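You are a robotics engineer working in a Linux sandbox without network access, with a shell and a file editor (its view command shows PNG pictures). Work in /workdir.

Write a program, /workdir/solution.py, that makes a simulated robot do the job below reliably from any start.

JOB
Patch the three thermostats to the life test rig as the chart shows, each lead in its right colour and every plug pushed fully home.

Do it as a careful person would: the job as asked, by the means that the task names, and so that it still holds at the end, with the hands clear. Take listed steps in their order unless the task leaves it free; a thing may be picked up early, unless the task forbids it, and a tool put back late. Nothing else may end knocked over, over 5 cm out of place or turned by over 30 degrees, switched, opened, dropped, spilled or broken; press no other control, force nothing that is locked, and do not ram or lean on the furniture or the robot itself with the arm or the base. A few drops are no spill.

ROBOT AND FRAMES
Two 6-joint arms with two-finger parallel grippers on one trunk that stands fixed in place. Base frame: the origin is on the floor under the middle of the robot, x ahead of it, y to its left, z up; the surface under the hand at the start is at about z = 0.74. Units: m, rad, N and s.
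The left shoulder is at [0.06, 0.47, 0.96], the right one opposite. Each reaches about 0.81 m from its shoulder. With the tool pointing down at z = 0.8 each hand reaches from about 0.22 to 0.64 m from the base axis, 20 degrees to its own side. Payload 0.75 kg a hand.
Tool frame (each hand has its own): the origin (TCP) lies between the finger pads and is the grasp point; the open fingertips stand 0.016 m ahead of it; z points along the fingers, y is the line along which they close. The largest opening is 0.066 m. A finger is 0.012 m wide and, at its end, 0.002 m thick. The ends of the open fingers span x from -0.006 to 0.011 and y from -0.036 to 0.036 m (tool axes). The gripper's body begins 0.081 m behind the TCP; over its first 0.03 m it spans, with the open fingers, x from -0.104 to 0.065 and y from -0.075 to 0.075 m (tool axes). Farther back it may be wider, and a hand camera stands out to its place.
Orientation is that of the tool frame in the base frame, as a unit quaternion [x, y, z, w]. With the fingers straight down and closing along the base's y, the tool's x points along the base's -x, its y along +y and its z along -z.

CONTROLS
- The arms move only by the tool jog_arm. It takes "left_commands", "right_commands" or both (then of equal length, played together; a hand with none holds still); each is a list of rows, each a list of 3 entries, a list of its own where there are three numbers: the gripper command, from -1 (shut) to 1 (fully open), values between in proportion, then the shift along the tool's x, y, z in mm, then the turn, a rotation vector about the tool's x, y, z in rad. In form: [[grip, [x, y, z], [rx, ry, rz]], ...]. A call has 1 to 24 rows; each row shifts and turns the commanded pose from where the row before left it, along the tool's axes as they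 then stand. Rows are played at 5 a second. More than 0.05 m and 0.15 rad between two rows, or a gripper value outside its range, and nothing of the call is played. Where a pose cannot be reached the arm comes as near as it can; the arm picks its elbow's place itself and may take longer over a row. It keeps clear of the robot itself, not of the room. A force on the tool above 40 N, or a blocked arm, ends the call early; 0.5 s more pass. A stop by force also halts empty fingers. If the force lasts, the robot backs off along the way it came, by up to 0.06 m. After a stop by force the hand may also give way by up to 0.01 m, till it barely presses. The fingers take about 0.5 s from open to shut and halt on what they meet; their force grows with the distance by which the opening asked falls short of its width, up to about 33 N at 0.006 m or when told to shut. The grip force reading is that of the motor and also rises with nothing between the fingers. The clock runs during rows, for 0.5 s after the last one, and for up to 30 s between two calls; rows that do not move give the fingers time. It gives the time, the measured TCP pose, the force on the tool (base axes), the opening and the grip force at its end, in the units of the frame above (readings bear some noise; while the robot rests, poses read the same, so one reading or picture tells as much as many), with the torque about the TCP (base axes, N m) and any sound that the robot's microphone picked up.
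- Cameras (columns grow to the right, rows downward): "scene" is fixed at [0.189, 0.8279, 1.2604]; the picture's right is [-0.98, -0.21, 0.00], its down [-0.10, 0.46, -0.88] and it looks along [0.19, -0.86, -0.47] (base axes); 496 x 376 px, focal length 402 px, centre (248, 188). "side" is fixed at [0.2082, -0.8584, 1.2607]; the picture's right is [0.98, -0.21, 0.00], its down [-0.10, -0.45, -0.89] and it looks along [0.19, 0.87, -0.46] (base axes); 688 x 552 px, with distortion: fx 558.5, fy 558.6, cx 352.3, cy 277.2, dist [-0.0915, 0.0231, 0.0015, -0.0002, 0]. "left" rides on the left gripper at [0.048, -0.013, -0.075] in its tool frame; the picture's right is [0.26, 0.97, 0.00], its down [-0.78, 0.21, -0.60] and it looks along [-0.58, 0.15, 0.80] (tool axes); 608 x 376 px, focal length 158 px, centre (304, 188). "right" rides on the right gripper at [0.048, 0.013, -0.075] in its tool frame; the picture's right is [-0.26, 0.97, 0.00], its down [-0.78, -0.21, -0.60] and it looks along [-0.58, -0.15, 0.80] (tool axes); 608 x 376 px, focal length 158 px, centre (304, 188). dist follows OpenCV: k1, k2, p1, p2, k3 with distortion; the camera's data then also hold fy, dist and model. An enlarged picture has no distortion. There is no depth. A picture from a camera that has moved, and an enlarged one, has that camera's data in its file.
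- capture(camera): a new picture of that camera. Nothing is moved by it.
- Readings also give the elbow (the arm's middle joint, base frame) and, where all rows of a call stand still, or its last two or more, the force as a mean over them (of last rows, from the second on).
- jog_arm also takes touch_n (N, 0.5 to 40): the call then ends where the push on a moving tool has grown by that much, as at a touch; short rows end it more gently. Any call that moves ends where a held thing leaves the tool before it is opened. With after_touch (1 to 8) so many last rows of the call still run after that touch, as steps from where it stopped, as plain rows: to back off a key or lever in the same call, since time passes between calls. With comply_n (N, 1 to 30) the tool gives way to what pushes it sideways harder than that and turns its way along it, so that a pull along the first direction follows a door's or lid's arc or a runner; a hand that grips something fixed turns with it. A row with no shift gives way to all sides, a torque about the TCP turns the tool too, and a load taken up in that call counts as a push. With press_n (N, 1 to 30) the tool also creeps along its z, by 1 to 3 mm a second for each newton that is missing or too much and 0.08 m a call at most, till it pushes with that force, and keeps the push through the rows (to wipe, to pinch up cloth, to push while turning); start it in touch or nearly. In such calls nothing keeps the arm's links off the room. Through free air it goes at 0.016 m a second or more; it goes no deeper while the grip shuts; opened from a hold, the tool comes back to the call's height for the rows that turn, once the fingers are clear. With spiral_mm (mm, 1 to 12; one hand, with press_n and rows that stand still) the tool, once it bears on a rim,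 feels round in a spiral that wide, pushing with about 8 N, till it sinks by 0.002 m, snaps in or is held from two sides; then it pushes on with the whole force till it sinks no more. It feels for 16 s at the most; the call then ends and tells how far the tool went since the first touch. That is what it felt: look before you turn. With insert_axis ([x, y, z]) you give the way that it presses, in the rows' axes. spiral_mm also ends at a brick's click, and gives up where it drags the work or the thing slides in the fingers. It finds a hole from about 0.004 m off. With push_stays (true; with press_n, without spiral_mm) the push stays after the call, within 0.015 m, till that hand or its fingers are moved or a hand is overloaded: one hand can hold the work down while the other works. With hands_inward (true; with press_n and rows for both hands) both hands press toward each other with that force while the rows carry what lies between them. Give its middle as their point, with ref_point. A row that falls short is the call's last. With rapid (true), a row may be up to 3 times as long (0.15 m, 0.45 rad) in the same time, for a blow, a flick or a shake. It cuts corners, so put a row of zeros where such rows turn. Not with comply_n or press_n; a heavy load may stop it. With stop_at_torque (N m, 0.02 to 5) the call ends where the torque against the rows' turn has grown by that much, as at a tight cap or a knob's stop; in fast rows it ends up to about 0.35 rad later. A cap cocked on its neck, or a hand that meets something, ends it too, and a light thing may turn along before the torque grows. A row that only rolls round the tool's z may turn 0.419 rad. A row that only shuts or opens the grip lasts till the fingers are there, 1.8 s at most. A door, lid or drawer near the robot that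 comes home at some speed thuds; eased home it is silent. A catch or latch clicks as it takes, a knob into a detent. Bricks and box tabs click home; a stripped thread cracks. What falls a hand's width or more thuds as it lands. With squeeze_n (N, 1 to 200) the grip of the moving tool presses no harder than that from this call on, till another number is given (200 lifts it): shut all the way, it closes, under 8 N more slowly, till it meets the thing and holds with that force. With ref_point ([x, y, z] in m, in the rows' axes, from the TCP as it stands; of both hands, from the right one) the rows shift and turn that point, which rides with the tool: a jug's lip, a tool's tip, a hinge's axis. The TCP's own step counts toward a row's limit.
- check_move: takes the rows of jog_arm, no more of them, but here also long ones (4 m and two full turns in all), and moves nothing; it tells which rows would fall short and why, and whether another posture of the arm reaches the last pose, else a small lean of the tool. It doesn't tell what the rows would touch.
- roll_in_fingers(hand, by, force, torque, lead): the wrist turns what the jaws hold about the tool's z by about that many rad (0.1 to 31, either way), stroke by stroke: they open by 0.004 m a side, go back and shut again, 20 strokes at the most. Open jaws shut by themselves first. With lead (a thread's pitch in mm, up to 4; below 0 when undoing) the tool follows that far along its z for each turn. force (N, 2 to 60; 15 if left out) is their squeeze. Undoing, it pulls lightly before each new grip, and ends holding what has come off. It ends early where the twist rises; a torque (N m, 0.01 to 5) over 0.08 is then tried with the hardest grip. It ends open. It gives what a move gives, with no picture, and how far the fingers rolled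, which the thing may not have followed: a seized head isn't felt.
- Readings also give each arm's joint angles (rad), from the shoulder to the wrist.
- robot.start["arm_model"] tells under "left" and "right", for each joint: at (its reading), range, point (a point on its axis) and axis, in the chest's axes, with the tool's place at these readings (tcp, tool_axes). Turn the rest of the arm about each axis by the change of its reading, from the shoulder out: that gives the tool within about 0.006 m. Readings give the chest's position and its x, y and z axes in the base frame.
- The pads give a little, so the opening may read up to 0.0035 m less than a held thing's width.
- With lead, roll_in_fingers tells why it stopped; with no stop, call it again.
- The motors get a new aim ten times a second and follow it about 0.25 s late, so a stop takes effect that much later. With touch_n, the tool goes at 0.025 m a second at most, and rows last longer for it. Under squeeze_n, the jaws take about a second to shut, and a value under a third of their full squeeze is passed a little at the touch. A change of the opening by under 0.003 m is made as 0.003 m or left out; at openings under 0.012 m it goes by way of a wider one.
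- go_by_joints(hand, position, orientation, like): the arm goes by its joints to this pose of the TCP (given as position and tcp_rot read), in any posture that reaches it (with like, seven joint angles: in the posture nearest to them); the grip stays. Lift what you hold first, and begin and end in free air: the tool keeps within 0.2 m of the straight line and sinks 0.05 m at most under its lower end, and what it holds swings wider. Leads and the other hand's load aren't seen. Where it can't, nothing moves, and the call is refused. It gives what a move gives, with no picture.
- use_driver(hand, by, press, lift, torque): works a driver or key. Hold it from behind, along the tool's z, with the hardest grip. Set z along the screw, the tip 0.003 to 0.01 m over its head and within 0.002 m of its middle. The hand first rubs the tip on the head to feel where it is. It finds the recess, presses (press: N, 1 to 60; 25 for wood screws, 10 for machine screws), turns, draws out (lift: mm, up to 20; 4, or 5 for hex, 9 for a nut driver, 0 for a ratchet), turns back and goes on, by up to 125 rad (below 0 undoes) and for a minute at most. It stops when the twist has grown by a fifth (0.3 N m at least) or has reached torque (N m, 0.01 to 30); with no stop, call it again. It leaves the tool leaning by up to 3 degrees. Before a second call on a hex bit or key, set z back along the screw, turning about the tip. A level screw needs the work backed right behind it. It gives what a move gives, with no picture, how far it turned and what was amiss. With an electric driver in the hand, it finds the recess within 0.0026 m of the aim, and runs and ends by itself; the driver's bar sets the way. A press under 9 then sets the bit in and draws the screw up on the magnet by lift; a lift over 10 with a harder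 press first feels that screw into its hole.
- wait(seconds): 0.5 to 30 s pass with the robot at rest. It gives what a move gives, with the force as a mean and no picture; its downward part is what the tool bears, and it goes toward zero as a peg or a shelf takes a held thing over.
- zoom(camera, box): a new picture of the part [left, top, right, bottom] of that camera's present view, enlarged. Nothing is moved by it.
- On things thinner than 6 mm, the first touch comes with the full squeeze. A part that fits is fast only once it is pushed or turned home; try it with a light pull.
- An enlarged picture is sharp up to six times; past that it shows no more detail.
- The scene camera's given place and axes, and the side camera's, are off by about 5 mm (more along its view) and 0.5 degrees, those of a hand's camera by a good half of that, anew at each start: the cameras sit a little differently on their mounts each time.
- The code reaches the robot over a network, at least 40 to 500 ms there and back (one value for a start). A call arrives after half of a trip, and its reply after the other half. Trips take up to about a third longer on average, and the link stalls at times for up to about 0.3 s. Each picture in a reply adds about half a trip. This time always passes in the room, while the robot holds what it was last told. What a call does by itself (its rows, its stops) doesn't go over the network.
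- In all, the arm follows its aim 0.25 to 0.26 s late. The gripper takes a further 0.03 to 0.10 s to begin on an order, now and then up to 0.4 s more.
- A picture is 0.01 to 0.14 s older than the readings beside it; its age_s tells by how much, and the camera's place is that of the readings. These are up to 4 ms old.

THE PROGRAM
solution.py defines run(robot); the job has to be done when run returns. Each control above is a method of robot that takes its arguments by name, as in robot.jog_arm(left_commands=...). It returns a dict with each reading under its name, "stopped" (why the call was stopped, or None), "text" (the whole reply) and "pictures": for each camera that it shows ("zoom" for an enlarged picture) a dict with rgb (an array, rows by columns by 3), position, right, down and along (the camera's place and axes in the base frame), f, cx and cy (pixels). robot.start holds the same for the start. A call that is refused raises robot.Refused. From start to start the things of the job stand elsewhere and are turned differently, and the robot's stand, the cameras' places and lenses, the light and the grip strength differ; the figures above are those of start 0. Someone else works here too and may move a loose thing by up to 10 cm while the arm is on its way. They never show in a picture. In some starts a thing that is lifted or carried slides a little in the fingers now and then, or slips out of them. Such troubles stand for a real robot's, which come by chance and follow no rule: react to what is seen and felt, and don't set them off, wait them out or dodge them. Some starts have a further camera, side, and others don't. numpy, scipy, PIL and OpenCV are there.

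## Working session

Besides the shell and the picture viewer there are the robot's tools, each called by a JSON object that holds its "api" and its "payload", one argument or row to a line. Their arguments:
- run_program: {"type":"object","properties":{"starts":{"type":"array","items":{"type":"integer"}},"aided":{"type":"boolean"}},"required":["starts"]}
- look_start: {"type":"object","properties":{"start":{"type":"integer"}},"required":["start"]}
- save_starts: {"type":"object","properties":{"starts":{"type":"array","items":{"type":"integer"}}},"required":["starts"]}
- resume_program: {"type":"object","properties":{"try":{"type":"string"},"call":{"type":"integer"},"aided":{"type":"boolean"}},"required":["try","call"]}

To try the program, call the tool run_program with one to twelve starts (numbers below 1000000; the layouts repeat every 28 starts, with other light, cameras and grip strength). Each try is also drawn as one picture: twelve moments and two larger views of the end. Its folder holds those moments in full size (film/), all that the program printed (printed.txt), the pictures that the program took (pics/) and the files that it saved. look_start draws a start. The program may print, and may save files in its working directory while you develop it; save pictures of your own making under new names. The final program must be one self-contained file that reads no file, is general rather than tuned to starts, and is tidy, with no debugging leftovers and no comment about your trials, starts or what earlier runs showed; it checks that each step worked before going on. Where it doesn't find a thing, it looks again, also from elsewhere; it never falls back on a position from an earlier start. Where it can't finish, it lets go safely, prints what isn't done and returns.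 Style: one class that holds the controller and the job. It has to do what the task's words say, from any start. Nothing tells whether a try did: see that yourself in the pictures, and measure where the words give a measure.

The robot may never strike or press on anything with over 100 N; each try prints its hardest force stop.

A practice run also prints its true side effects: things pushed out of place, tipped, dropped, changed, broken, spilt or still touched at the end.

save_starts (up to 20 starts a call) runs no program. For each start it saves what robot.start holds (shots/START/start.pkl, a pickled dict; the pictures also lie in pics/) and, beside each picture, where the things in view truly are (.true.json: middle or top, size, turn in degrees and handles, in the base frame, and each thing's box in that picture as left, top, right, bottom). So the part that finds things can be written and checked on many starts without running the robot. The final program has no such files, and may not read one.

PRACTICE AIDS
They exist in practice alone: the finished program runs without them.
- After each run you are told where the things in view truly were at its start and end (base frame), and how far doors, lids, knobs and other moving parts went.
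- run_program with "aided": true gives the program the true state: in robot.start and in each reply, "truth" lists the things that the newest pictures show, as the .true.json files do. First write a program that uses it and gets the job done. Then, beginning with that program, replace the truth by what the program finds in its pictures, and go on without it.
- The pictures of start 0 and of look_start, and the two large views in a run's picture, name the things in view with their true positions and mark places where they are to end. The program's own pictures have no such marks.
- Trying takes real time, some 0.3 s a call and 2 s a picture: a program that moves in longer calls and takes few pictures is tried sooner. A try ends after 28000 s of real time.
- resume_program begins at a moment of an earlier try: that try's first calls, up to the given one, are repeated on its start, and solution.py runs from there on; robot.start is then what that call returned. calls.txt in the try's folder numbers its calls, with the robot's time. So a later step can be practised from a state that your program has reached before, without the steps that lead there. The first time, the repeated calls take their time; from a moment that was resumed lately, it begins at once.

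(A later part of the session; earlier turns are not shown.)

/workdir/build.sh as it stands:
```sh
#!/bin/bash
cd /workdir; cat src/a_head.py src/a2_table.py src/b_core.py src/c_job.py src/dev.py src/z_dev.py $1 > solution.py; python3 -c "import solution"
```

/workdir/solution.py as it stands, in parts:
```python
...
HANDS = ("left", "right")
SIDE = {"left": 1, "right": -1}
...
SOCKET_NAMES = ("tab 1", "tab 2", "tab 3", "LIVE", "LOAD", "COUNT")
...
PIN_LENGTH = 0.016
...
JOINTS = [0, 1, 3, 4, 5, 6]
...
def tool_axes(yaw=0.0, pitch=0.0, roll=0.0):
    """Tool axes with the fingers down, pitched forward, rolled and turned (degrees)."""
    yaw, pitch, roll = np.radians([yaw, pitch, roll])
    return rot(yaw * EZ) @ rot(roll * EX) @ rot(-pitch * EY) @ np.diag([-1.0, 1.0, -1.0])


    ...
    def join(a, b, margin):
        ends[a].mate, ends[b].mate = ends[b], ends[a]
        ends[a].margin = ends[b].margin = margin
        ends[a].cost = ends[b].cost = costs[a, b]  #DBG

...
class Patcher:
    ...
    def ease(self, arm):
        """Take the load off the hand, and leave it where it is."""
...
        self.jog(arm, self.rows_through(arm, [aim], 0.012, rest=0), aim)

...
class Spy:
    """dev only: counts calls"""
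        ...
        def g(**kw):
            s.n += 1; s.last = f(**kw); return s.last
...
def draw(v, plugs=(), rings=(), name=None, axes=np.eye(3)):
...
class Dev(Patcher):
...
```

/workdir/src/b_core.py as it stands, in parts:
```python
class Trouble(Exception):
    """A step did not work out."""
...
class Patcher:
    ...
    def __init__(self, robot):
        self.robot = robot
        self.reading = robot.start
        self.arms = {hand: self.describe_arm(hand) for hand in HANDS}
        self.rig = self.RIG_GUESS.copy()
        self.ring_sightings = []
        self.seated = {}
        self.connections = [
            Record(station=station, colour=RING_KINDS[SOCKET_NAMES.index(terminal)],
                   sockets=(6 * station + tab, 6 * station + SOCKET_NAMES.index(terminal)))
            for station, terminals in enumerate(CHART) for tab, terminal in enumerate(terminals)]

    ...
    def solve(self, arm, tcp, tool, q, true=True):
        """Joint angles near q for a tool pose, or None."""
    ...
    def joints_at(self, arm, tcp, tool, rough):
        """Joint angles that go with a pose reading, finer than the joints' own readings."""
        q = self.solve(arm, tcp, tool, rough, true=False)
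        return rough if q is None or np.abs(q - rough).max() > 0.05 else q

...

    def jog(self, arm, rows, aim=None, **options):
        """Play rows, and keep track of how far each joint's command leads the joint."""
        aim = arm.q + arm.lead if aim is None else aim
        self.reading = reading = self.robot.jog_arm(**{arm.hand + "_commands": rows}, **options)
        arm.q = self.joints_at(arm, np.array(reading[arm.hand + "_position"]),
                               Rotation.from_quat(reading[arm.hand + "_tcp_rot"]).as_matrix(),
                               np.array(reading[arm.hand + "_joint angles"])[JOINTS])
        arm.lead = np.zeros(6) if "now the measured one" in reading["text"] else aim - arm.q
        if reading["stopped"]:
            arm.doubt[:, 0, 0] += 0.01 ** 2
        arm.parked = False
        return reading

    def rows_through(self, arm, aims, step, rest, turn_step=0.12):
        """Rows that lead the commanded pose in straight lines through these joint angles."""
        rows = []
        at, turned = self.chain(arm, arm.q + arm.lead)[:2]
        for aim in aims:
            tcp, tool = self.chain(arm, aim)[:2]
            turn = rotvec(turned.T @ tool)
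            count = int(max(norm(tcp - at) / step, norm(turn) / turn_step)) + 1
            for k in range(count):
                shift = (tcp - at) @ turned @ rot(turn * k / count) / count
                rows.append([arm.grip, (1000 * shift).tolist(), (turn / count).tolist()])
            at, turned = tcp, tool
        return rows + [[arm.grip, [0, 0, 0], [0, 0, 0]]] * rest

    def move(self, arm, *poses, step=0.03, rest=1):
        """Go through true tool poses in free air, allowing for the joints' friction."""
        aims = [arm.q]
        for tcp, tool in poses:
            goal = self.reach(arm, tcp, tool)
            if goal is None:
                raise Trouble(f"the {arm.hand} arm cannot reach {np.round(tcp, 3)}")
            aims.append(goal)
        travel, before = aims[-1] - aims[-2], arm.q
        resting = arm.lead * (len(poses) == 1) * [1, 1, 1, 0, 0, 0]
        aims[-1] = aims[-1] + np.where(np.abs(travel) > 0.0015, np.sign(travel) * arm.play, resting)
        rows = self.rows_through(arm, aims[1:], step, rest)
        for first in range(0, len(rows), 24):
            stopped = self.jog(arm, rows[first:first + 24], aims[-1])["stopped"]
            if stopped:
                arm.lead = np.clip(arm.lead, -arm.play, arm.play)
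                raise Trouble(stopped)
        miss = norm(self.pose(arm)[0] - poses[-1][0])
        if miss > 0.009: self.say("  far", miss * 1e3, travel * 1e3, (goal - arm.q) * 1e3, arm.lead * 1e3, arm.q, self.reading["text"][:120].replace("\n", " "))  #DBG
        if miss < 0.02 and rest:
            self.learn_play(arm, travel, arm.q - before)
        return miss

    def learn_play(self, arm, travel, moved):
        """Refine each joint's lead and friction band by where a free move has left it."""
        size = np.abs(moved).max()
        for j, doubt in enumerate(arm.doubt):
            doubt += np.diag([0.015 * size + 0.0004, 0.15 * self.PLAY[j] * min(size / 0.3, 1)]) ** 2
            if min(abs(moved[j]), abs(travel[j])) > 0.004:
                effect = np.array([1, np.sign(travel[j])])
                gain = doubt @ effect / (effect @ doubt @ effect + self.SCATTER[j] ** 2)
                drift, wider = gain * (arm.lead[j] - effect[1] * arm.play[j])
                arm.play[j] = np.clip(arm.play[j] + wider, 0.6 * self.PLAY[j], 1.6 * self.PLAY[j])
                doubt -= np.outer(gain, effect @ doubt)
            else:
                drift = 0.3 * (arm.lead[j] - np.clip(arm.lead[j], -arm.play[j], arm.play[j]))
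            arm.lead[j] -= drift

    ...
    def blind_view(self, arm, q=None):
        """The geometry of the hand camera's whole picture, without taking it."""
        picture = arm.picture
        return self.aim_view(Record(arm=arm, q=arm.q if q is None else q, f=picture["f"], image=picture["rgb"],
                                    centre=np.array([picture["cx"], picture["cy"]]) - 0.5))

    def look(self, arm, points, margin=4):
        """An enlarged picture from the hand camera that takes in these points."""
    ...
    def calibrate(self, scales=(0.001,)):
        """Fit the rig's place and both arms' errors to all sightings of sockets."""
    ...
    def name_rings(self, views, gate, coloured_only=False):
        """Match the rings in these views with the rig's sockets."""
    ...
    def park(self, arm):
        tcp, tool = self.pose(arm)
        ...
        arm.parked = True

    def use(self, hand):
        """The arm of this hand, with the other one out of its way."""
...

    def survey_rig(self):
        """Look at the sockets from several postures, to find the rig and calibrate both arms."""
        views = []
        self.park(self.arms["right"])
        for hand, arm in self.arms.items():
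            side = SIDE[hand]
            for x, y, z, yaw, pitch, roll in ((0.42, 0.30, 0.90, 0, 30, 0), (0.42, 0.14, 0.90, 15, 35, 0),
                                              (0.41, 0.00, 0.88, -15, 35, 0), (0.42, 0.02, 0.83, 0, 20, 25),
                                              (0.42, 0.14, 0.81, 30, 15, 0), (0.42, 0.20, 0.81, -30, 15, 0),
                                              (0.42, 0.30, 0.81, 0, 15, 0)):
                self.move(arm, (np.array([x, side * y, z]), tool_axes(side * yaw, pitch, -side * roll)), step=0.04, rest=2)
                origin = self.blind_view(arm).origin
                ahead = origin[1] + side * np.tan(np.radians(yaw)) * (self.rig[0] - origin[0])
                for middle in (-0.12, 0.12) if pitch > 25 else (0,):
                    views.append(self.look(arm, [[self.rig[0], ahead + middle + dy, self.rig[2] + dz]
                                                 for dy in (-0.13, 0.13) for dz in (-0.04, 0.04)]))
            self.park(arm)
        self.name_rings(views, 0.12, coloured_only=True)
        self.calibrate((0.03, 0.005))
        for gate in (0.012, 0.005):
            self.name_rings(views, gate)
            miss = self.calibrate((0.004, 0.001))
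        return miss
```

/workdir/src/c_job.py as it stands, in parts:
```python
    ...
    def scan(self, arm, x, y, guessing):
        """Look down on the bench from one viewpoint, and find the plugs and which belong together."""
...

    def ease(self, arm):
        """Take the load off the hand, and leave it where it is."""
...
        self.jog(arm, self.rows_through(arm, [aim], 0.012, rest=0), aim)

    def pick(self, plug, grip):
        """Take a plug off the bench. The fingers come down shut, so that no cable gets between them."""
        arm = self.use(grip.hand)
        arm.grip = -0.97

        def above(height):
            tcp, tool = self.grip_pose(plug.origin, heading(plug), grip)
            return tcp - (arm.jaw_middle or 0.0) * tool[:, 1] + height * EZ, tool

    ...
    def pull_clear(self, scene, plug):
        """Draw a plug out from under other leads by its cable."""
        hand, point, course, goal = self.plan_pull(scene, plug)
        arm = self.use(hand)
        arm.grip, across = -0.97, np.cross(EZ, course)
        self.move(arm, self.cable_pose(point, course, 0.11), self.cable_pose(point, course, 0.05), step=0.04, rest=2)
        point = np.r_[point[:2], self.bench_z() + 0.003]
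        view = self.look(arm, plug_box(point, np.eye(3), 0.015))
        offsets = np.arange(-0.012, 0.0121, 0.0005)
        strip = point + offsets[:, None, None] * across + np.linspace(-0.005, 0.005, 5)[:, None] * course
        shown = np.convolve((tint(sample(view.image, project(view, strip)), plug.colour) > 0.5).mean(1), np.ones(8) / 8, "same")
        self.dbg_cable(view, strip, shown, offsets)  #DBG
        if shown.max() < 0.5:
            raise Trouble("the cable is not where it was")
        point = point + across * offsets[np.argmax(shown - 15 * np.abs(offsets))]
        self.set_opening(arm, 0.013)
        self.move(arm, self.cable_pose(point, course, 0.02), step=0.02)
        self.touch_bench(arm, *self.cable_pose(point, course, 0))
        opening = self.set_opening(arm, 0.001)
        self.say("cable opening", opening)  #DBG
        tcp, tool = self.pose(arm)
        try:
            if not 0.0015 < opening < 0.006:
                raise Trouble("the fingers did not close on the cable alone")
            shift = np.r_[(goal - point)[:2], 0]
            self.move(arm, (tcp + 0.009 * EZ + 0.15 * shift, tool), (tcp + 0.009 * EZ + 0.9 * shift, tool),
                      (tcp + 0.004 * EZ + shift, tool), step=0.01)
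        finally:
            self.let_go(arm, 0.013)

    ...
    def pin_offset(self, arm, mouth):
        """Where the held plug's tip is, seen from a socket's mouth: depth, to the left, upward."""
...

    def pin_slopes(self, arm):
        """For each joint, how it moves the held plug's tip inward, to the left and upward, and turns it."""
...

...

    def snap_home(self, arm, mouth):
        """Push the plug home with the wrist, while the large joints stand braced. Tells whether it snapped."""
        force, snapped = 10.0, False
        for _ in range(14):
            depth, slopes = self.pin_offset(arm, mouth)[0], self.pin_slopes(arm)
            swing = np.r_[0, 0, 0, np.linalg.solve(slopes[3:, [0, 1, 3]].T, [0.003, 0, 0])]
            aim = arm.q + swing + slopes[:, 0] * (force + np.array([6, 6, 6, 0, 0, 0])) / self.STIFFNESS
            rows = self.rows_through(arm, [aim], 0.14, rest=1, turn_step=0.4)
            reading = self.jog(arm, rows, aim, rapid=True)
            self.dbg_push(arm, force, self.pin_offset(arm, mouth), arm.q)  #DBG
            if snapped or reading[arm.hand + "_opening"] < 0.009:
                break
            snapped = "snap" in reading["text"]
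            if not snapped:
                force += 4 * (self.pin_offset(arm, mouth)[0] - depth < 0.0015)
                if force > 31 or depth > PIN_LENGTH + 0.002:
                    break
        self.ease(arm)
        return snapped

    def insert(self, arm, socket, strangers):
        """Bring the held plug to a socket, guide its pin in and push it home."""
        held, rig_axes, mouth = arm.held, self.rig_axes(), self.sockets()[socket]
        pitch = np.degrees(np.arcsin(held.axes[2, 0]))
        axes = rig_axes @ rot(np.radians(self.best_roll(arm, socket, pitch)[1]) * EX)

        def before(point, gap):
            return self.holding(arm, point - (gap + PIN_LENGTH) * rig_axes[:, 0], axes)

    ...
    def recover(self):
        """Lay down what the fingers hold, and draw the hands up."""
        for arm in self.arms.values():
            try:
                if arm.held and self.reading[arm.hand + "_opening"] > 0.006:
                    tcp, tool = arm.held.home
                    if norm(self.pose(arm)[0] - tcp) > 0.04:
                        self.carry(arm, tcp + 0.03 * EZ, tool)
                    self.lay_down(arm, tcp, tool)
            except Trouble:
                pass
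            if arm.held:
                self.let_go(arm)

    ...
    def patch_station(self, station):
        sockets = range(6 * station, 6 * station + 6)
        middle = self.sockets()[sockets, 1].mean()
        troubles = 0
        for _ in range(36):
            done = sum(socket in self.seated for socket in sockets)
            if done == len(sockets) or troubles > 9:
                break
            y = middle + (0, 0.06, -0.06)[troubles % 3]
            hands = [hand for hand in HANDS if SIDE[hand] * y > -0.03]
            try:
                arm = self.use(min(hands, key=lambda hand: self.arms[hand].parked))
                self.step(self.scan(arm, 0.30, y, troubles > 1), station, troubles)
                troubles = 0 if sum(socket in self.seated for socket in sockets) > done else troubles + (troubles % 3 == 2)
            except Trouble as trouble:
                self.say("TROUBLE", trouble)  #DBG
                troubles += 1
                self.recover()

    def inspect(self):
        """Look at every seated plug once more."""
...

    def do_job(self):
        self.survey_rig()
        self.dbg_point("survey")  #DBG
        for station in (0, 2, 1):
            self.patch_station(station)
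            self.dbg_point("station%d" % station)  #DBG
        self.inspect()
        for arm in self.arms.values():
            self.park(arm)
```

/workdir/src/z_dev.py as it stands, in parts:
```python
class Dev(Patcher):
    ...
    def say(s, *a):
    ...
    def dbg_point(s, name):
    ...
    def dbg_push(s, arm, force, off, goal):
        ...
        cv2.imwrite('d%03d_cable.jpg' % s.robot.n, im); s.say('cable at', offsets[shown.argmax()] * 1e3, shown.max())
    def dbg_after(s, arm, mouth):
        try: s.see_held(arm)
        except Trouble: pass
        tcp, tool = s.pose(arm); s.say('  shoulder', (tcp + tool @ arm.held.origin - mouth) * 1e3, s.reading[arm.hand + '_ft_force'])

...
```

View /workdir/tmp/a.png

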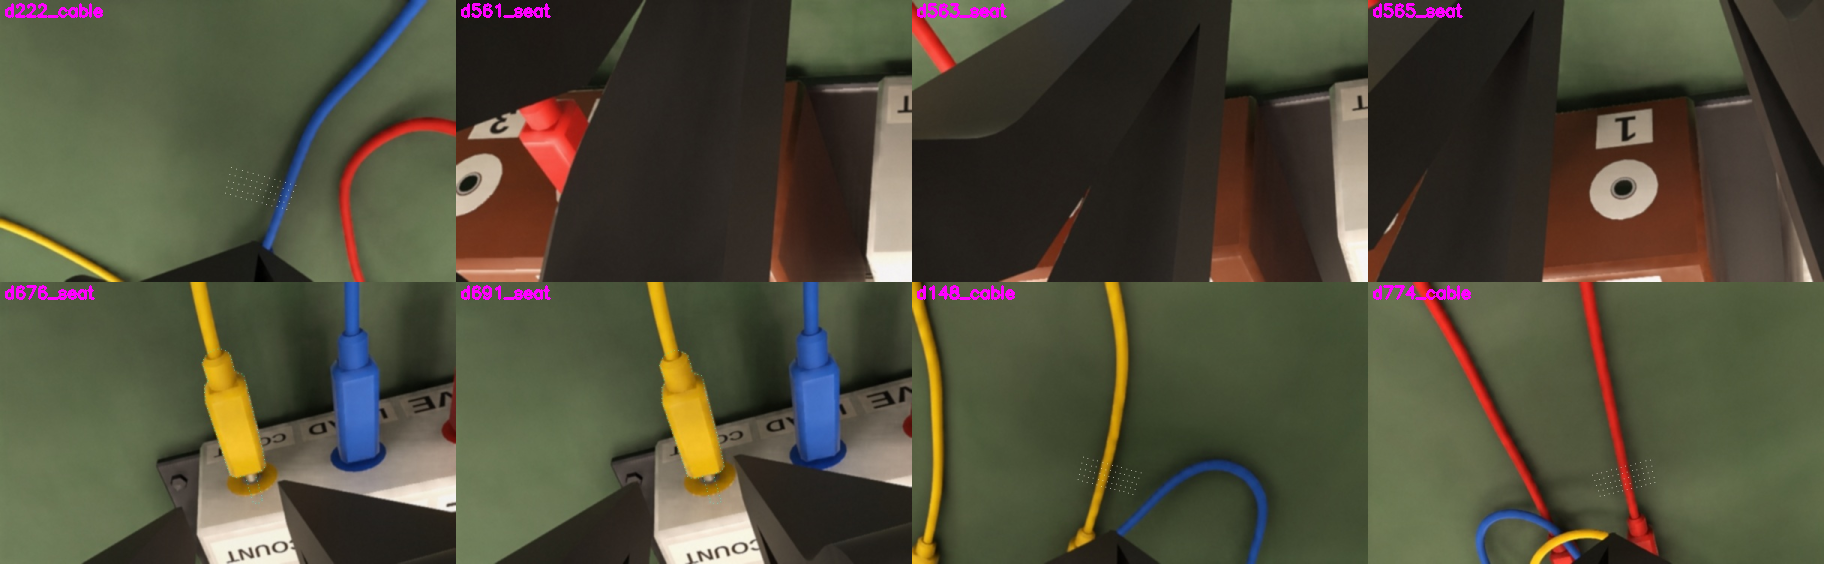

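```bash
cd /workdir; cat > tmp/sn.py <<'EOF'
import sys,re,glob
for f in sorted(sum([glob.glob(f'/workdir/runs/{r}_start*/log.txt') for r in sys.argv[1:]],[])):
    out=[];prev=None
    for l in open(f):
        V=[[float(x) for x in g.split()] for g in re.findall(r'\[([-0-9. ]+)\]',l)]
        if '== socket' in l: s=int(l.split()[3])
        if ' push ' in l:
            if ' SNAP' in l: out.append('s%d:%.0f/%.0f'%(s,float(l.split()[2]),-prev))
            prev=V[1][0]
        if 'NO SNAP' in l: out.append('s%d:NO'%s)
    print(f.split('/')[-2],' '.join(out))
EOF
python3 tmp/sn.py 018 020; cp solution.py tmp/sol_020.py
cat > tmp/x.py <<'EOF'

def run(robot):
    n, st = pickle.load(open('/workdir/runs/020_start21/cp_527.pkl', 'rb'))
    P = Dev.__new__(Dev); P.__dict__.update(st); P.robot = Spy(robot, 557); P.reading = robot.start
    p = [p for p in pickle.load(open('/workdir/runs/020_start21/pushes.pkl', 'rb')) if abs(p[6][0]*1e3 - 14.34) < .01 and p[1] == 30][0]
    arm = P.arms['right']; arm.q, arm.lead, arm.grip = p[2].copy(), p[3].copy(), -1.0
    print(arm.lead); P.ease(arm); print(P.reading['text'][:900]); print(P.reading['stopped'], arm.lead)
EOF
./build.sh tmp/x.py
```

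```text
018_start13 s6:14/8 s9:26/-2 s11:30/-5 s7:22/1 s8:10/20 s10:NO s10:30/-3
018_start17 s11:26/24 s7:18/23 s6:22/-4 s9:14/23 s8:18/16 s10:26/1
018_start2 s8:14/23 s10:10/12 s11:NO s11:14/14 s7:10/12
018_start21 s6:18/4 s9:30/-5 s8:10/26 s10:14/20 s11:NO s11:NO s11:NO s7:14/8
018_start26 s6:26/6 s9:22/23 s8:18/36 s10:10/22 s11:14/6 s7:22/-10
018_start8 s6:14/23 s9:22/-0 s8:14/20 s10:22/-9 s11:18/34 s7:14/22
020_start2 s1:14/15 s4:14/13 s2:18/17 s5:30/2 s3:18/21 s0:26/28 s16:26/33 s12:30/30 s13:10/9 s15:14/18 s17:26/27 s14:NO s14:10/25 s8:10/1 s10:10/17 s11:30/2 s7:10/5 s6:30/2 s9:26/6
020_start21 s3:26/27 s0:22/31 s1:26/13 s4:26/-11 s2:14/17 s5:18/17 s13:10/18 s15:30/-2 s16:NO s16:18/15 s12:NO s12:18/23 s17:NO s17:30/40 s14:18/26 s6:18/4 s9:22/-4 s8:14/22 s10:22/21 s11:NO s11:22/36 s7:14/26
```

{"api": "resume_program", "payload": {
  "try": "020_start21",
  "call": 557
}}

```text
start 21: the program ran to its end; ended at 657 s after 1 calls; force stops 4, the hardest at 40 N; side effects: lt blue plug2a is still touched; lt blue plug2a does not stay where it was left; picture: runs/021_start21/film.png
truly, at the start (base frame, m): red test lead middle [0.406, 0.254, 0.743]; red test plug middle [0.506, 0.255, 0.746], turned -100.0 degrees; red test plug middle [0.499, 0.217, 0.746], turned -100.0 degrees; blue test lead middle [0.386, 0.164, 0.743]; blue test plug middle [0.485, 0.181, 0.746], turned -91.0 degrees; blue test plug middle [0.484, 0.143, 0.746], turned -91.0 degrees; yellow test lead middle [0.321, 0.055, 0.743]; yellow test plug middle [0.418, 0.082, 0.746], turned -86.0 degrees; yellow test plug middle [0.421, 0.044, 0.746], turned -86.0 degrees; red test lead middle [0.397, -0.078, 0.743]; red test plug middle [0.499, -0.08, 0.746],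 turned -101.0 degrees; red test plug middle [0.488, -0.116, 0.746], turned -103.0 degrees; blue test lead middle [0.356, -0.169, 0.744]; blue test plug middle [0.457, -0.154, 0.746], turned -94.0 degrees; blue test plug middle [0.453, -0.192, 0.746], turned -90.0 degrees; yellow test lead middle [0.44, -0.007, 0.743]
truly, at the end (base frame, m): red test lead middle [0.46, 0.185, 0.761]; red test plug middle [0.554, 0.244, 0.776], turned -90.0 degrees; red test plug middle [0.554, 0.128, 0.776], turned -90.0 degrees; blue test lead middle [0.461, 0.151, 0.76]; blue test plug middle [0.554, 0.208, 0.776], turned -90.0 degrees; blue test plug middle [0.554, 0.092, 0.776], turned -90.0 degrees; yellow test lead middle [0.46, 0.114, 0.762]; yellow test plug middle [0.554, 0.172, 0.776], turned -90.0 degrees; yellow test plug middle [0.554, 0.056, 0.776], turned -90.0 degrees; red test lead middle [0.397, -0.081, 0.743]; red test plug middle [0.499, -0.08, 0.746], turned -101.0 degrees; red test plug middle [0.488, -0.116, 0.746], turned -103.0 degrees; blue test lead middle [0.357, -0.173, 0.743]; blue test plug middle [0.457, -0.154, 0.746], turned -94.0 degrees; blue test plug middle [0.453, -0.194, 0.746], turned -86.0 degrees; yellow test lead middle [0.369, -0.001, 0.743]
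[-0.10 -0.03 -0.05 -0.05 -0.08  0.01]
t: 656.8
left_position: [0.366, 0.3799, 0.9618]
left_tcp_rot: [-0.012, 0.999, 0.004, 0.034]
left_ft_force: [0.1, -0.5, -0.2]
left_moment: [0.03, 0.02, -0.02]
left_opening: 0.0209
left_finger_force: 0.1
left_joint angles: [0.305, -0.113, 0.0, 2.039, -0.031, 1.157, 0.34]
left_elbow: [0.0841, 0.462, 1.2651]
right_position: [0.489, -0.2198, 0.7706]
right_tcp_rot: [-0.039, 0.996, -0.013, 0.084]
right_ft_force: [1.1, 0.6, 3.1]
right_moment: [-0.04, -0.09, 0.09]
right_opening: 0.0109
right_finger_force: 29.0
right_joint angles: [0.571, 0.684, 0.0, 1.562, -0.154, 0.77, 0.597]
right_elbow: [0.2579, -0.3421, 1.155]
right joints allow a turn about the tool's z of: [2.443, -3.665]
chest position: [-0.0001, -0.0001, 0.9599]
chest axes: [[1.0, 0.0, 0.0], [0.0, 1.0, 0.0], [0.0, 0.0, 1.0]]
stops so far: 8, the hardest at 40 N
None [-0.10 -0.02 -0.04 -0.07 -0.08  0.01]
```

```bash
cd /workdir; cat > tmp/x.py <<'EOF'

def run(robot):
    def show(tag, r): print(tag, r['t'], r['right_position'], r['right_ft_force'], r['stopped'], [l for l in r['text'].split('\n') if not l.startswith(('left_', 'right_', 'chest', 't:', 'right joints'))])
    r = robot.start; show('start', r)
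    r = robot.jog_arm(right_commands=[[-1, [0, 0, 0], [0, 0, 0]]]); show('still', r)
    r = robot.jog_arm(right_commands=[[-1, [-30, 0, 8], [0, 0, 0]]]); show('push', r)
    r = robot.go_by_joints(hand='right', position=r['right_position'], orientation=r['right_tcp_rot'], like=r['right_joint angles']); show('abs', r)
    r = robot.jog_arm(right_commands=[[-1, [0, 0, 0], [0, 0, 0]]]); show('still', r)
EOF
./build.sh tmp/x.py
```

```text
(no output)
```

{"api": "resume_program", "payload": {
  "try": "020_start21",
  "call": 557
}}

```text
start 21: the program ran to its end; ended at 658 s after 4 calls; force stops 1, the hardest at 40 N; side effects: lt blue plug2a is still touched; picture: runs/022_start21/film.png
truly, at the start (base frame, m): red test lead middle [0.406, 0.254, 0.743]; red test plug middle [0.506, 0.255, 0.746], turned -100.0 degrees; red test plug middle [0.499, 0.217, 0.746], turned -100.0 degrees; blue test lead middle [0.386, 0.164, 0.743]; blue test plug middle [0.485, 0.181, 0.746], turned -91.0 degrees; blue test plug middle [0.484, 0.143, 0.746], turned -91.0 degrees; yellow test lead middle [0.321, 0.055, 0.743]; yellow test plug middle [0.418, 0.082, 0.746], turned -86.0 degrees; yellow test plug middle [0.421, 0.044, 0.746], turned -86.0 degrees; red test lead middle [0.397, -0.078, 0.743]; red test plug middle [0.499, -0.08, 0.746], turned -101.0 degrees; red test plug middle [0.488, -0.116, 0.746], turned -103.0 degrees; blue test lead middle [0.356, -0.169, 0.744]; blue test plug middle [0.457, -0.154, 0.746], turned -94.0 degrees; blue test plug middle [0.453, -0.192, 0.746], turned -90.0 degrees; yellow test lead middle [0.44, -0.007, 0.743]
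truly, at the end (base frame, m): red test lead middle [0.46, 0.185, 0.761]; red test plug middle [0.554, 0.244, 0.776], turned -90.0 degrees; red test plug middle [0.554, 0.128, 0.776], turned -90.0 degrees; blue test lead middle [0.461, 0.151, 0.76]; blue test plug middle [0.554, 0.208, 0.776], turned -90.0 degrees; blue test plug middle [0.554, 0.092, 0.776], turned -90.0 degrees; yellow test lead middle [0.46, 0.114, 0.762]; yellow test plug middle [0.554, 0.172, 0.776], turned -90.0 degrees; yellow test plug middle [0.554, 0.056, 0.776], turned -90.0 degrees; red test lead middle [0.397, -0.081, 0.743]; red test plug middle [0.499, -0.08, 0.746], turned -101.0 degrees; red test plug middle [0.488, -0.116, 0.746], turned -103.0 degrees; blue test lead middle [0.357, -0.173, 0.743]; blue test plug middle [0.457, -0.154, 0.746], turned -94.0 degrees; blue test plug middle [0.453, -0.194, 0.746], turned -86.0 degrees; yellow test lead middle [0.369, -0.001, 0.743]
start 654.3 [0.5413, -0.2527, 0.7902] [-38.7, -1.9, -3.6] None ['stops so far: 8, the hardest at 40 N']
still 655.1 [0.5414, -0.2527, 0.7902] [-41.1, -2.6, -3.2] None ['stops so far: 8, the hardest at 40 N']
push 656.1 [0.5454, -0.2519, 0.7884] [8.3, 4.8, 0.2] stopped in row 1 (right hand): the force on the tool passed its limit at 40 N (the readings are from after the stop); the commanded pose is now the measured one ['heard: snap', 'stops so far: 9, the hardest at 40 N', 'stopped in row 1 (right hand): the force on the tool passed its limit at 40 N (the readings are from after the stop); the commanded pose is now the measured one']
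abs 656.9 [0.5453, -0.2519, 0.7883] [-0.3, -0.9, 7.6] None ['stops so far: 9, the hardest at 40 N']
still 657.7 [0.5453, -0.2519, 0.7883] [-0.9, -0.5, 7.8] None ['stops so far: 9, the hardest at 40 N']
```

```bash
cd /workdir; cat > tmp/x.py <<'EOF'

def run(robot):
    def show(tag, r): print(tag, r['t'], r['right_position'], r['right_tcp_rot'], r['right_ft_force'], r['stopped'], [l for l in r['text'].split('\n') if not l.startswith(('left_', 'right_', 'chest', 't:', 'right joints'))])
    r = robot.start; show('start', r)
    r = robot.go_by_joints(hand='right', position=r['right_position'], orientation=r['right_tcp_rot'], like=r['right_joint angles']); show('abs', r)
    r = robot.jog_arm(right_commands=[[-1, [0, 0, 0], [0, 0, 0]]]); show('still', r)
    r = robot.jog_arm(right_commands=[[-.4, [0, 0, 0], [0, 0, 0]]]); show('open', r)
    r = robot.jog_arm(right_commands=[[-.4, [0, 0, -20], [0, 0, 0]]] * 3); show('up', r)
EOF
./build.sh tmp/x.py
```

```text
(no output)
```

{"api": "resume_program", "payload": {
  "try": "020_start21",
  "call": 557
}}

```text
start 21: the program ran to its end; ended at 659 s after 4 calls; force stops 0; side effects: none; picture: runs/023_start21/film.png
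truly, at the start (base frame, m): red test lead middle [0.406, 0.254, 0.743]; red test plug middle [0.506, 0.255, 0.746], turned -100.0 degrees; red test plug middle [0.499, 0.217, 0.746], turned -100.0 degrees; blue test lead middle [0.386, 0.164, 0.743]; blue test plug middle [0.485, 0.181, 0.746], turned -91.0 degrees; blue test plug middle [0.484, 0.143, 0.746], turned -91.0 degrees; yellow test lead middle [0.321, 0.055, 0.743]; yellow test plug middle [0.418, 0.082, 0.746], turned -86.0 degrees; yellow test plug middle [0.421, 0.044, 0.746], turned -86.0 degrees; red test lead middle [0.397, -0.078, 0.743]; red test plug middle [0.499, -0.08, 0.746], turned -101.0 degrees; red test plug middle [0.488, -0.116, 0.746], turned -103.0 degrees; blue test lead middle [0.356, -0.169, 0.744]; blue test plug middle [0.457, -0.154, 0.746], turned -94.0 degrees; blue test plug middle [0.453, -0.192, 0.746], turned -90.0 degrees; yellow test lead middle [0.44, -0.007, 0.743]
truly, at the end (base frame, m): red test lead middle [0.46, 0.185, 0.761]; red test plug middle [0.554, 0.244, 0.776], turned -90.0 degrees; red test plug middle [0.554, 0.128, 0.776], turned -90.0 degrees; blue test lead middle [0.461, 0.151, 0.76]; blue test plug middle [0.554, 0.208, 0.776], turned -90.0 degrees; blue test plug middle [0.554, 0.092, 0.776], turned -90.0 degrees; yellow test lead middle [0.46, 0.114, 0.762]; yellow test plug middle [0.554, 0.172, 0.776], turned -90.0 degrees; yellow test plug middle [0.554, 0.056, 0.776], turned -90.0 degrees; red test lead middle [0.397, -0.081, 0.743]; red test plug middle [0.499, -0.08, 0.746], turned -101.0 degrees; red test plug middle [0.488, -0.116, 0.746], turned -103.0 degrees; blue test lead middle [0.357, -0.173, 0.743]; blue test plug middle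 [0.457, -0.154, 0.746], turned -94.0 degrees; blue test plug middle [0.453, -0.194, 0.746], turned -86.0 degrees; yellow test lead middle [0.369, -0.001, 0.743]
start 654.3 [0.5413, -0.2527, 0.7902] [-0.011, 0.989, -0.004, 0.148] [-38.7, -1.9, -3.6] None ['stops so far: 8, the hardest at 40 N']
abs 655.2 [0.5415, -0.2522, 0.7899] [-0.012, 0.989, -0.003, 0.148] [0.0, 0.8, 8.1] None ['stops so far: 8, the hardest at 40 N']
still 656.0 [0.5415, -0.2523, 0.7899] [-0.012, 0.989, -0.003, 0.148] [-0.9, 0.6, 7.9] None ['stops so far: 8, the hardest at 40 N']
open 657.5 [0.5415, -0.2522, 0.79] [-0.012, 0.989, -0.003, 0.148] [1.5, 0.0, 0.2] None ['stops so far: 8, the hardest at 40 N']
up 658.7 [0.521, -0.2554, 0.8289] [-0.009, 0.991, -0.012, 0.133] [10.0, 5.6, -4.3] None ['stops so far: 8, the hardest at 40 N']
```

```bash
cd /workdir; python3 - <<'EOF'
p='src/b_core.py'; s=open(p).read()
a=s.index('    def jog(self'); b=s.index('    def rows_through')
s=s[:a]+'''    def take_reading(self, arm, reading, aim):
        """Keep track of the joints, and of how far each one's command leads it."""
        self.reading = reading
        arm.q = self.joints_at(arm, np.array(reading[arm.hand + "_position"]),
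                               Rotation.from_quat(reading[arm.hand + "_tcp_rot"]).as_matrix(),
                               np.array(reading[arm.hand + "_joint angles"])[JOINTS])
        arm.lead = np.zeros(6) if "now the measured one" in reading["text"] else aim - arm.q
        arm.parked = False
        return reading

    def jog(self, arm, rows, aim=None, **options):
        """Play rows that take the commanded pose to the joint angles aim."""
        aim = arm.q + arm.lead if aim is None else aim
        return self.take_reading(arm, self.robot.jog_arm(**{arm.hand + "_commands": rows}, **options), aim)

    def ease(self, arm):
        """Take a light load off the hand, and leave it where it is."""
        aim = arm.q + np.clip(arm.lead, -0.5 * arm.play, 0.5 * arm.play)
        self.jog(arm, self.rows_through(arm, [aim], 0.012, rest=0), aim)

    def unload(self, arm):
        """Take any load off the hand, by sending it to the very pose where it stands."""
        position, orientation, like = (self.reading[f"{arm.hand}_{key}"] for key in ("position", "tcp_rot", "joint angles"))
        arm.doubt[:, 0, 0] += 0.004 ** 2
        try:
            self.take_reading(arm, self.robot.go_by_joints(hand=arm.hand, position=position, orientation=orientation,
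                                                           like=like), arm.q)
        except self.robot.Refused as refusal:
            self.say("REFUSED", refusal)  #DBG
            self.ease(arm)

'''+s[b:]
s=s.replace('''                arm.lead = np.clip(arm.lead, -arm.play, arm.play)
                raise Trouble(stopped)''','''                self.unload(arm)
                raise Trouble(stopped)''')
s=s.replace('''        if miss < 0.02 and rest:
            self.learn_play''','''        if miss > 0.028:
            self.unload(arm)
            raise Trouble(f"the {arm.hand} hand is held up on its way")
        if rest:
            self.learn_play''')
s=s.replace('''                gain = doubt @ effect / (effect @ doubt @ effect + self.SCATTER[j] ** 2)
                drift, wider = gain * (arm.lead[j] - effect[1] * arm.play[j])
''','''                surprise, variance = arm.lead[j] - effect[1] * arm.play[j], effect @ doubt @ effect + self.SCATTER[j] ** 2
                gain = doubt @ effect / max(variance, surprise ** 2 / 4)
                drift, wider = gain * surprise
''')
s=s.replace('''        self.seated = {}
''','''        self.seated = {}
        self.failures = (Trouble, robot.Refused)
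''')
a=s.index('    def survey_rig(self)')
s=s[:a]+'''    def survey_views(self, arm, offset):
        """Pictures of the rig's front from several postures."""
        views, side = [], SIDE[arm.hand]
        for x, y, z, yaw, pitch, roll in ((0.42, 0.30, 0.90, 0, 30, 0), (0.42, 0.14, 0.90, 15, 35, 0),
                                          (0.41, 0.00, 0.88, -15, 35, 0), (0.42, 0.02, 0.83, 0, 20, 25),
                                          (0.42, 0.14, 0.81, 30, 15, 0), (0.42, 0.20, 0.81, -30, 15, 0),
                                          (0.42, 0.30, 0.81, 0, 15, 0)):
            self.move(arm, (np.array([x, side * y, z]) + offset, tool_axes(side * yaw, pitch, -side * roll)),
                      step=0.04, rest=2)
            origin = self.blind_view(arm).origin
            ahead = origin[1] + side * np.tan(np.radians(yaw)) * (self.rig[0] - origin[0])
            for middle in (-0.12, 0.12) if pitch > 25 else (0,):
                views.append(self.look(arm, [[self.rig[0], ahead + middle + dy, self.rig[2] + dz]
                                             for dy in (-0.13, 0.13) for dz in (-0.04, 0.04)]))
        return views

    def survey_rig(self):
        """Find the rig and calibrate both arms on its sockets; look again from elsewhere if the fit is poor."""
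        views = []
        for offset in np.array([(0, 0, 0), (-0.02, 0.02, 0.015), (-0.04, -0.02, 0.03)]):
            for hand in HANDS:
                try:
                    views += self.survey_views(self.use(hand), offset)
                except self.failures as failure:
                    self.say("TROUBLE", failure)  #DBG
                    continue
            self.rig = self.RIG_GUESS.copy()
            for arm in self.arms.values():
                arm.errors = np.zeros(len(self.ERROR_SPREAD))
            for gate, scales in ((0.12, (0.03, 0.005)), (0.012, (0.004, 0.001)), (0.005, (0.004, 0.001))):
                self.name_rings(views, gate, coloured_only=gate > 0.1)
                miss = self.calibrate(scales) if self.ring_sightings else np.inf
            counts = [sum(sighting.hand == hand for sighting in self.ring_sightings) for hand in HANDS]
            self.say("survey", miss * 1e3, counts, self.rig * 1e3, len({sighting.index for sighting in self.ring_sightings}))  #DBG
            if miss < 0.0007 and min(counts) >= 15 and len({sighting.index for sighting in self.ring_sightings}) >= 14:
                return
        raise Trouble("the rig's sockets are not to be found")
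'''
open(p,'w').write(s)

p='src/c_job.py'; s=open(p).read()
a=s.index('    def ease(self'); b=s.index('    def pick(self')
s=s[:a]+s[b:]
s=s.replace("if not 0.0015 < opening < 0.006:","if opening > 0.006:")
a=s.index('    def snap_home(self'); b=s.index('    def insert(self')
s=s[:a]+'''    def snap_home(self, arm, mouth):
        """Push the plug home with the wrist, while the large joints stand braced. Tells whether it snapped."""
        force, snapped, depth = 10.0, False, self.pin_offset(arm, mouth)[0]
        for _ in range(14):
            slopes = self.pin_slopes(arm)
            swing = np.r_[0, 0, 0, np.linalg.solve(slopes[3:, [0, 1, 3]].T, [0.003, 0, 0])]
            aim = arm.q + swing + slopes[:, 0] * (force + np.array([5, 5, 5, 0, 0, 0])) / self.STIFFNESS
            reading = self.jog(arm, self.rows_through(arm, [aim], 0.14, rest=1, turn_step=0.4), aim, rapid=True)
            self.dbg_push(arm, force, self.pin_offset(arm, mouth), arm.q)  #DBG
            if snapped or reading[arm.hand + "_opening"] < 0.009:
                break
            gain = self.pin_offset(arm, mouth)[0] - depth
            depth += gain
            snapped = "snap" in reading["text"]
            if snapped:
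                force = min(force, 22)
            elif depth > PIN_LENGTH + 0.002 or force > 36:
                break
            elif gain < 0.0015:
                force += 4
        self.unload(arm)
        return snapped

'''+s[b:]
s=s.replace('''            except Trouble:
                pass''','''            except self.failures:
                pass''')
s=s.replace("except Trouble as trouble:","except self.failures as trouble:")
a=s.index('    def do_job(self')
s=s[:a]+'''    def not_done(self):
        return [socket for link in self.connections for socket in link.sockets
                if socket not in self.seated or not self.seated[socket].home]

    def do_job(self):
        try:
            self.survey_rig()
            self.dbg_point("survey")  #DBG
            for _ in range(3):
                for station in (0, 2, 1):
                    self.patch_station(station)
                self.inspect()
                if not self.not_done():
                    break
        except self.failures as trouble:
            print("Stopped:", trouble)
        self.recover()
        self.dbg_end()  #DBG
        for arm in self.arms.values():
            try:
                self.park(arm)
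            except self.failures as trouble:
                print(f"The {arm.hand} hand is not parked:", trouble)
        for socket in sorted(self.not_done()):
            print(f"Not done: no plug is home in {SOCKET_NAMES[socket % 6]} of station {'ABC'[socket // 6]}.")
'''
open(p,'w').write(s)

p='src/z_dev.py'; s=open(p).read()
s=s.replace('''    def dbg_after(''','''    def dbg_end(s):
        ims = []
        for hand, y in (('right', -0.22), ('left', 0.0), ('left', 0.22)):
            try:
                top = s.scan(s.use(hand), 0.32, y + s.rig[1], False).top
                ims.append(draw(top)[130:, 200:550])
            except Trouble as e: s.say('end', e)
        cv2.imwrite('end.jpg', np.hstack(ims))
    def dbg_after(''')
open(p,'w').write(s)
EOF
./build.sh; cat > tmp/t3.py <<'EOF'
import sys; sys.path.insert(0,'/workdir')
from solution import *
import glob
for f in sorted(glob.glob('/workdir/runs/0[12][08]_start*/cp_survey.pkl')):
    _,st=pickle.load(open(f,'rb')); P=Dev.__new__(Dev); P.__dict__.update(st)
    print(f[14:25],'%.2f'%(P.calibrate()*1e3),[sum(s.hand==h for s in P.ring_sightings) for h in HANDS],len({s.index for s in P.ring_sightings}))
EOF
python3 tmp/t3.py
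```

```text
018_start13 0.12 [37, 52] 18
018_start17 0.09 [45, 47] 18
018_start2/ 0.08 [44, 53] 18
018_start21 0.07 [39, 52] 17
018_start26 0.10 [50, 52] 18
018_start8/ 0.11 [54, 48] 18
020_start2/ 0.10 [44, 54] 18
020_start21 0.07 [38, 52] 17
```

```bash
cd /workdir && ls && ls runs | tail -20 && wc -l src/*.py solution.py && cat build.sh
```

```text
build.sh
e.py
lib0.py
pics
runs
shots
solution.py
src
start0
tmp
vis.py
016_start2
016_start26
017_start17
018_start13
018_start17
018_start2
018_start21
018_start26
018_start8
019_start13
019_start2
019_start21
019_start26
019_start5
019_start8
020_start2
020_start21
021_start21
022_start21
023_start21
   215 src/a2_table.py
   271 src/a_head.py
   368 src/b_core.py
   613 src/c_job.py
    35 src/dev.py
    17 src/x1.py
    14 src/x2.py
    71 src/x3.py
    74 src/x4.py
    24 src/x5.py
    35 src/x6h.py
    61 src/z_dev.py
  1563 solution.py
  3361 total
#!/bin/bash
cd /workdir; cat src/a_head.py src/a2_table.py src/b_core.py src/c_job.py src/dev.py src/z_dev.py $1 > solution.py; python3 -c "import solution"
```

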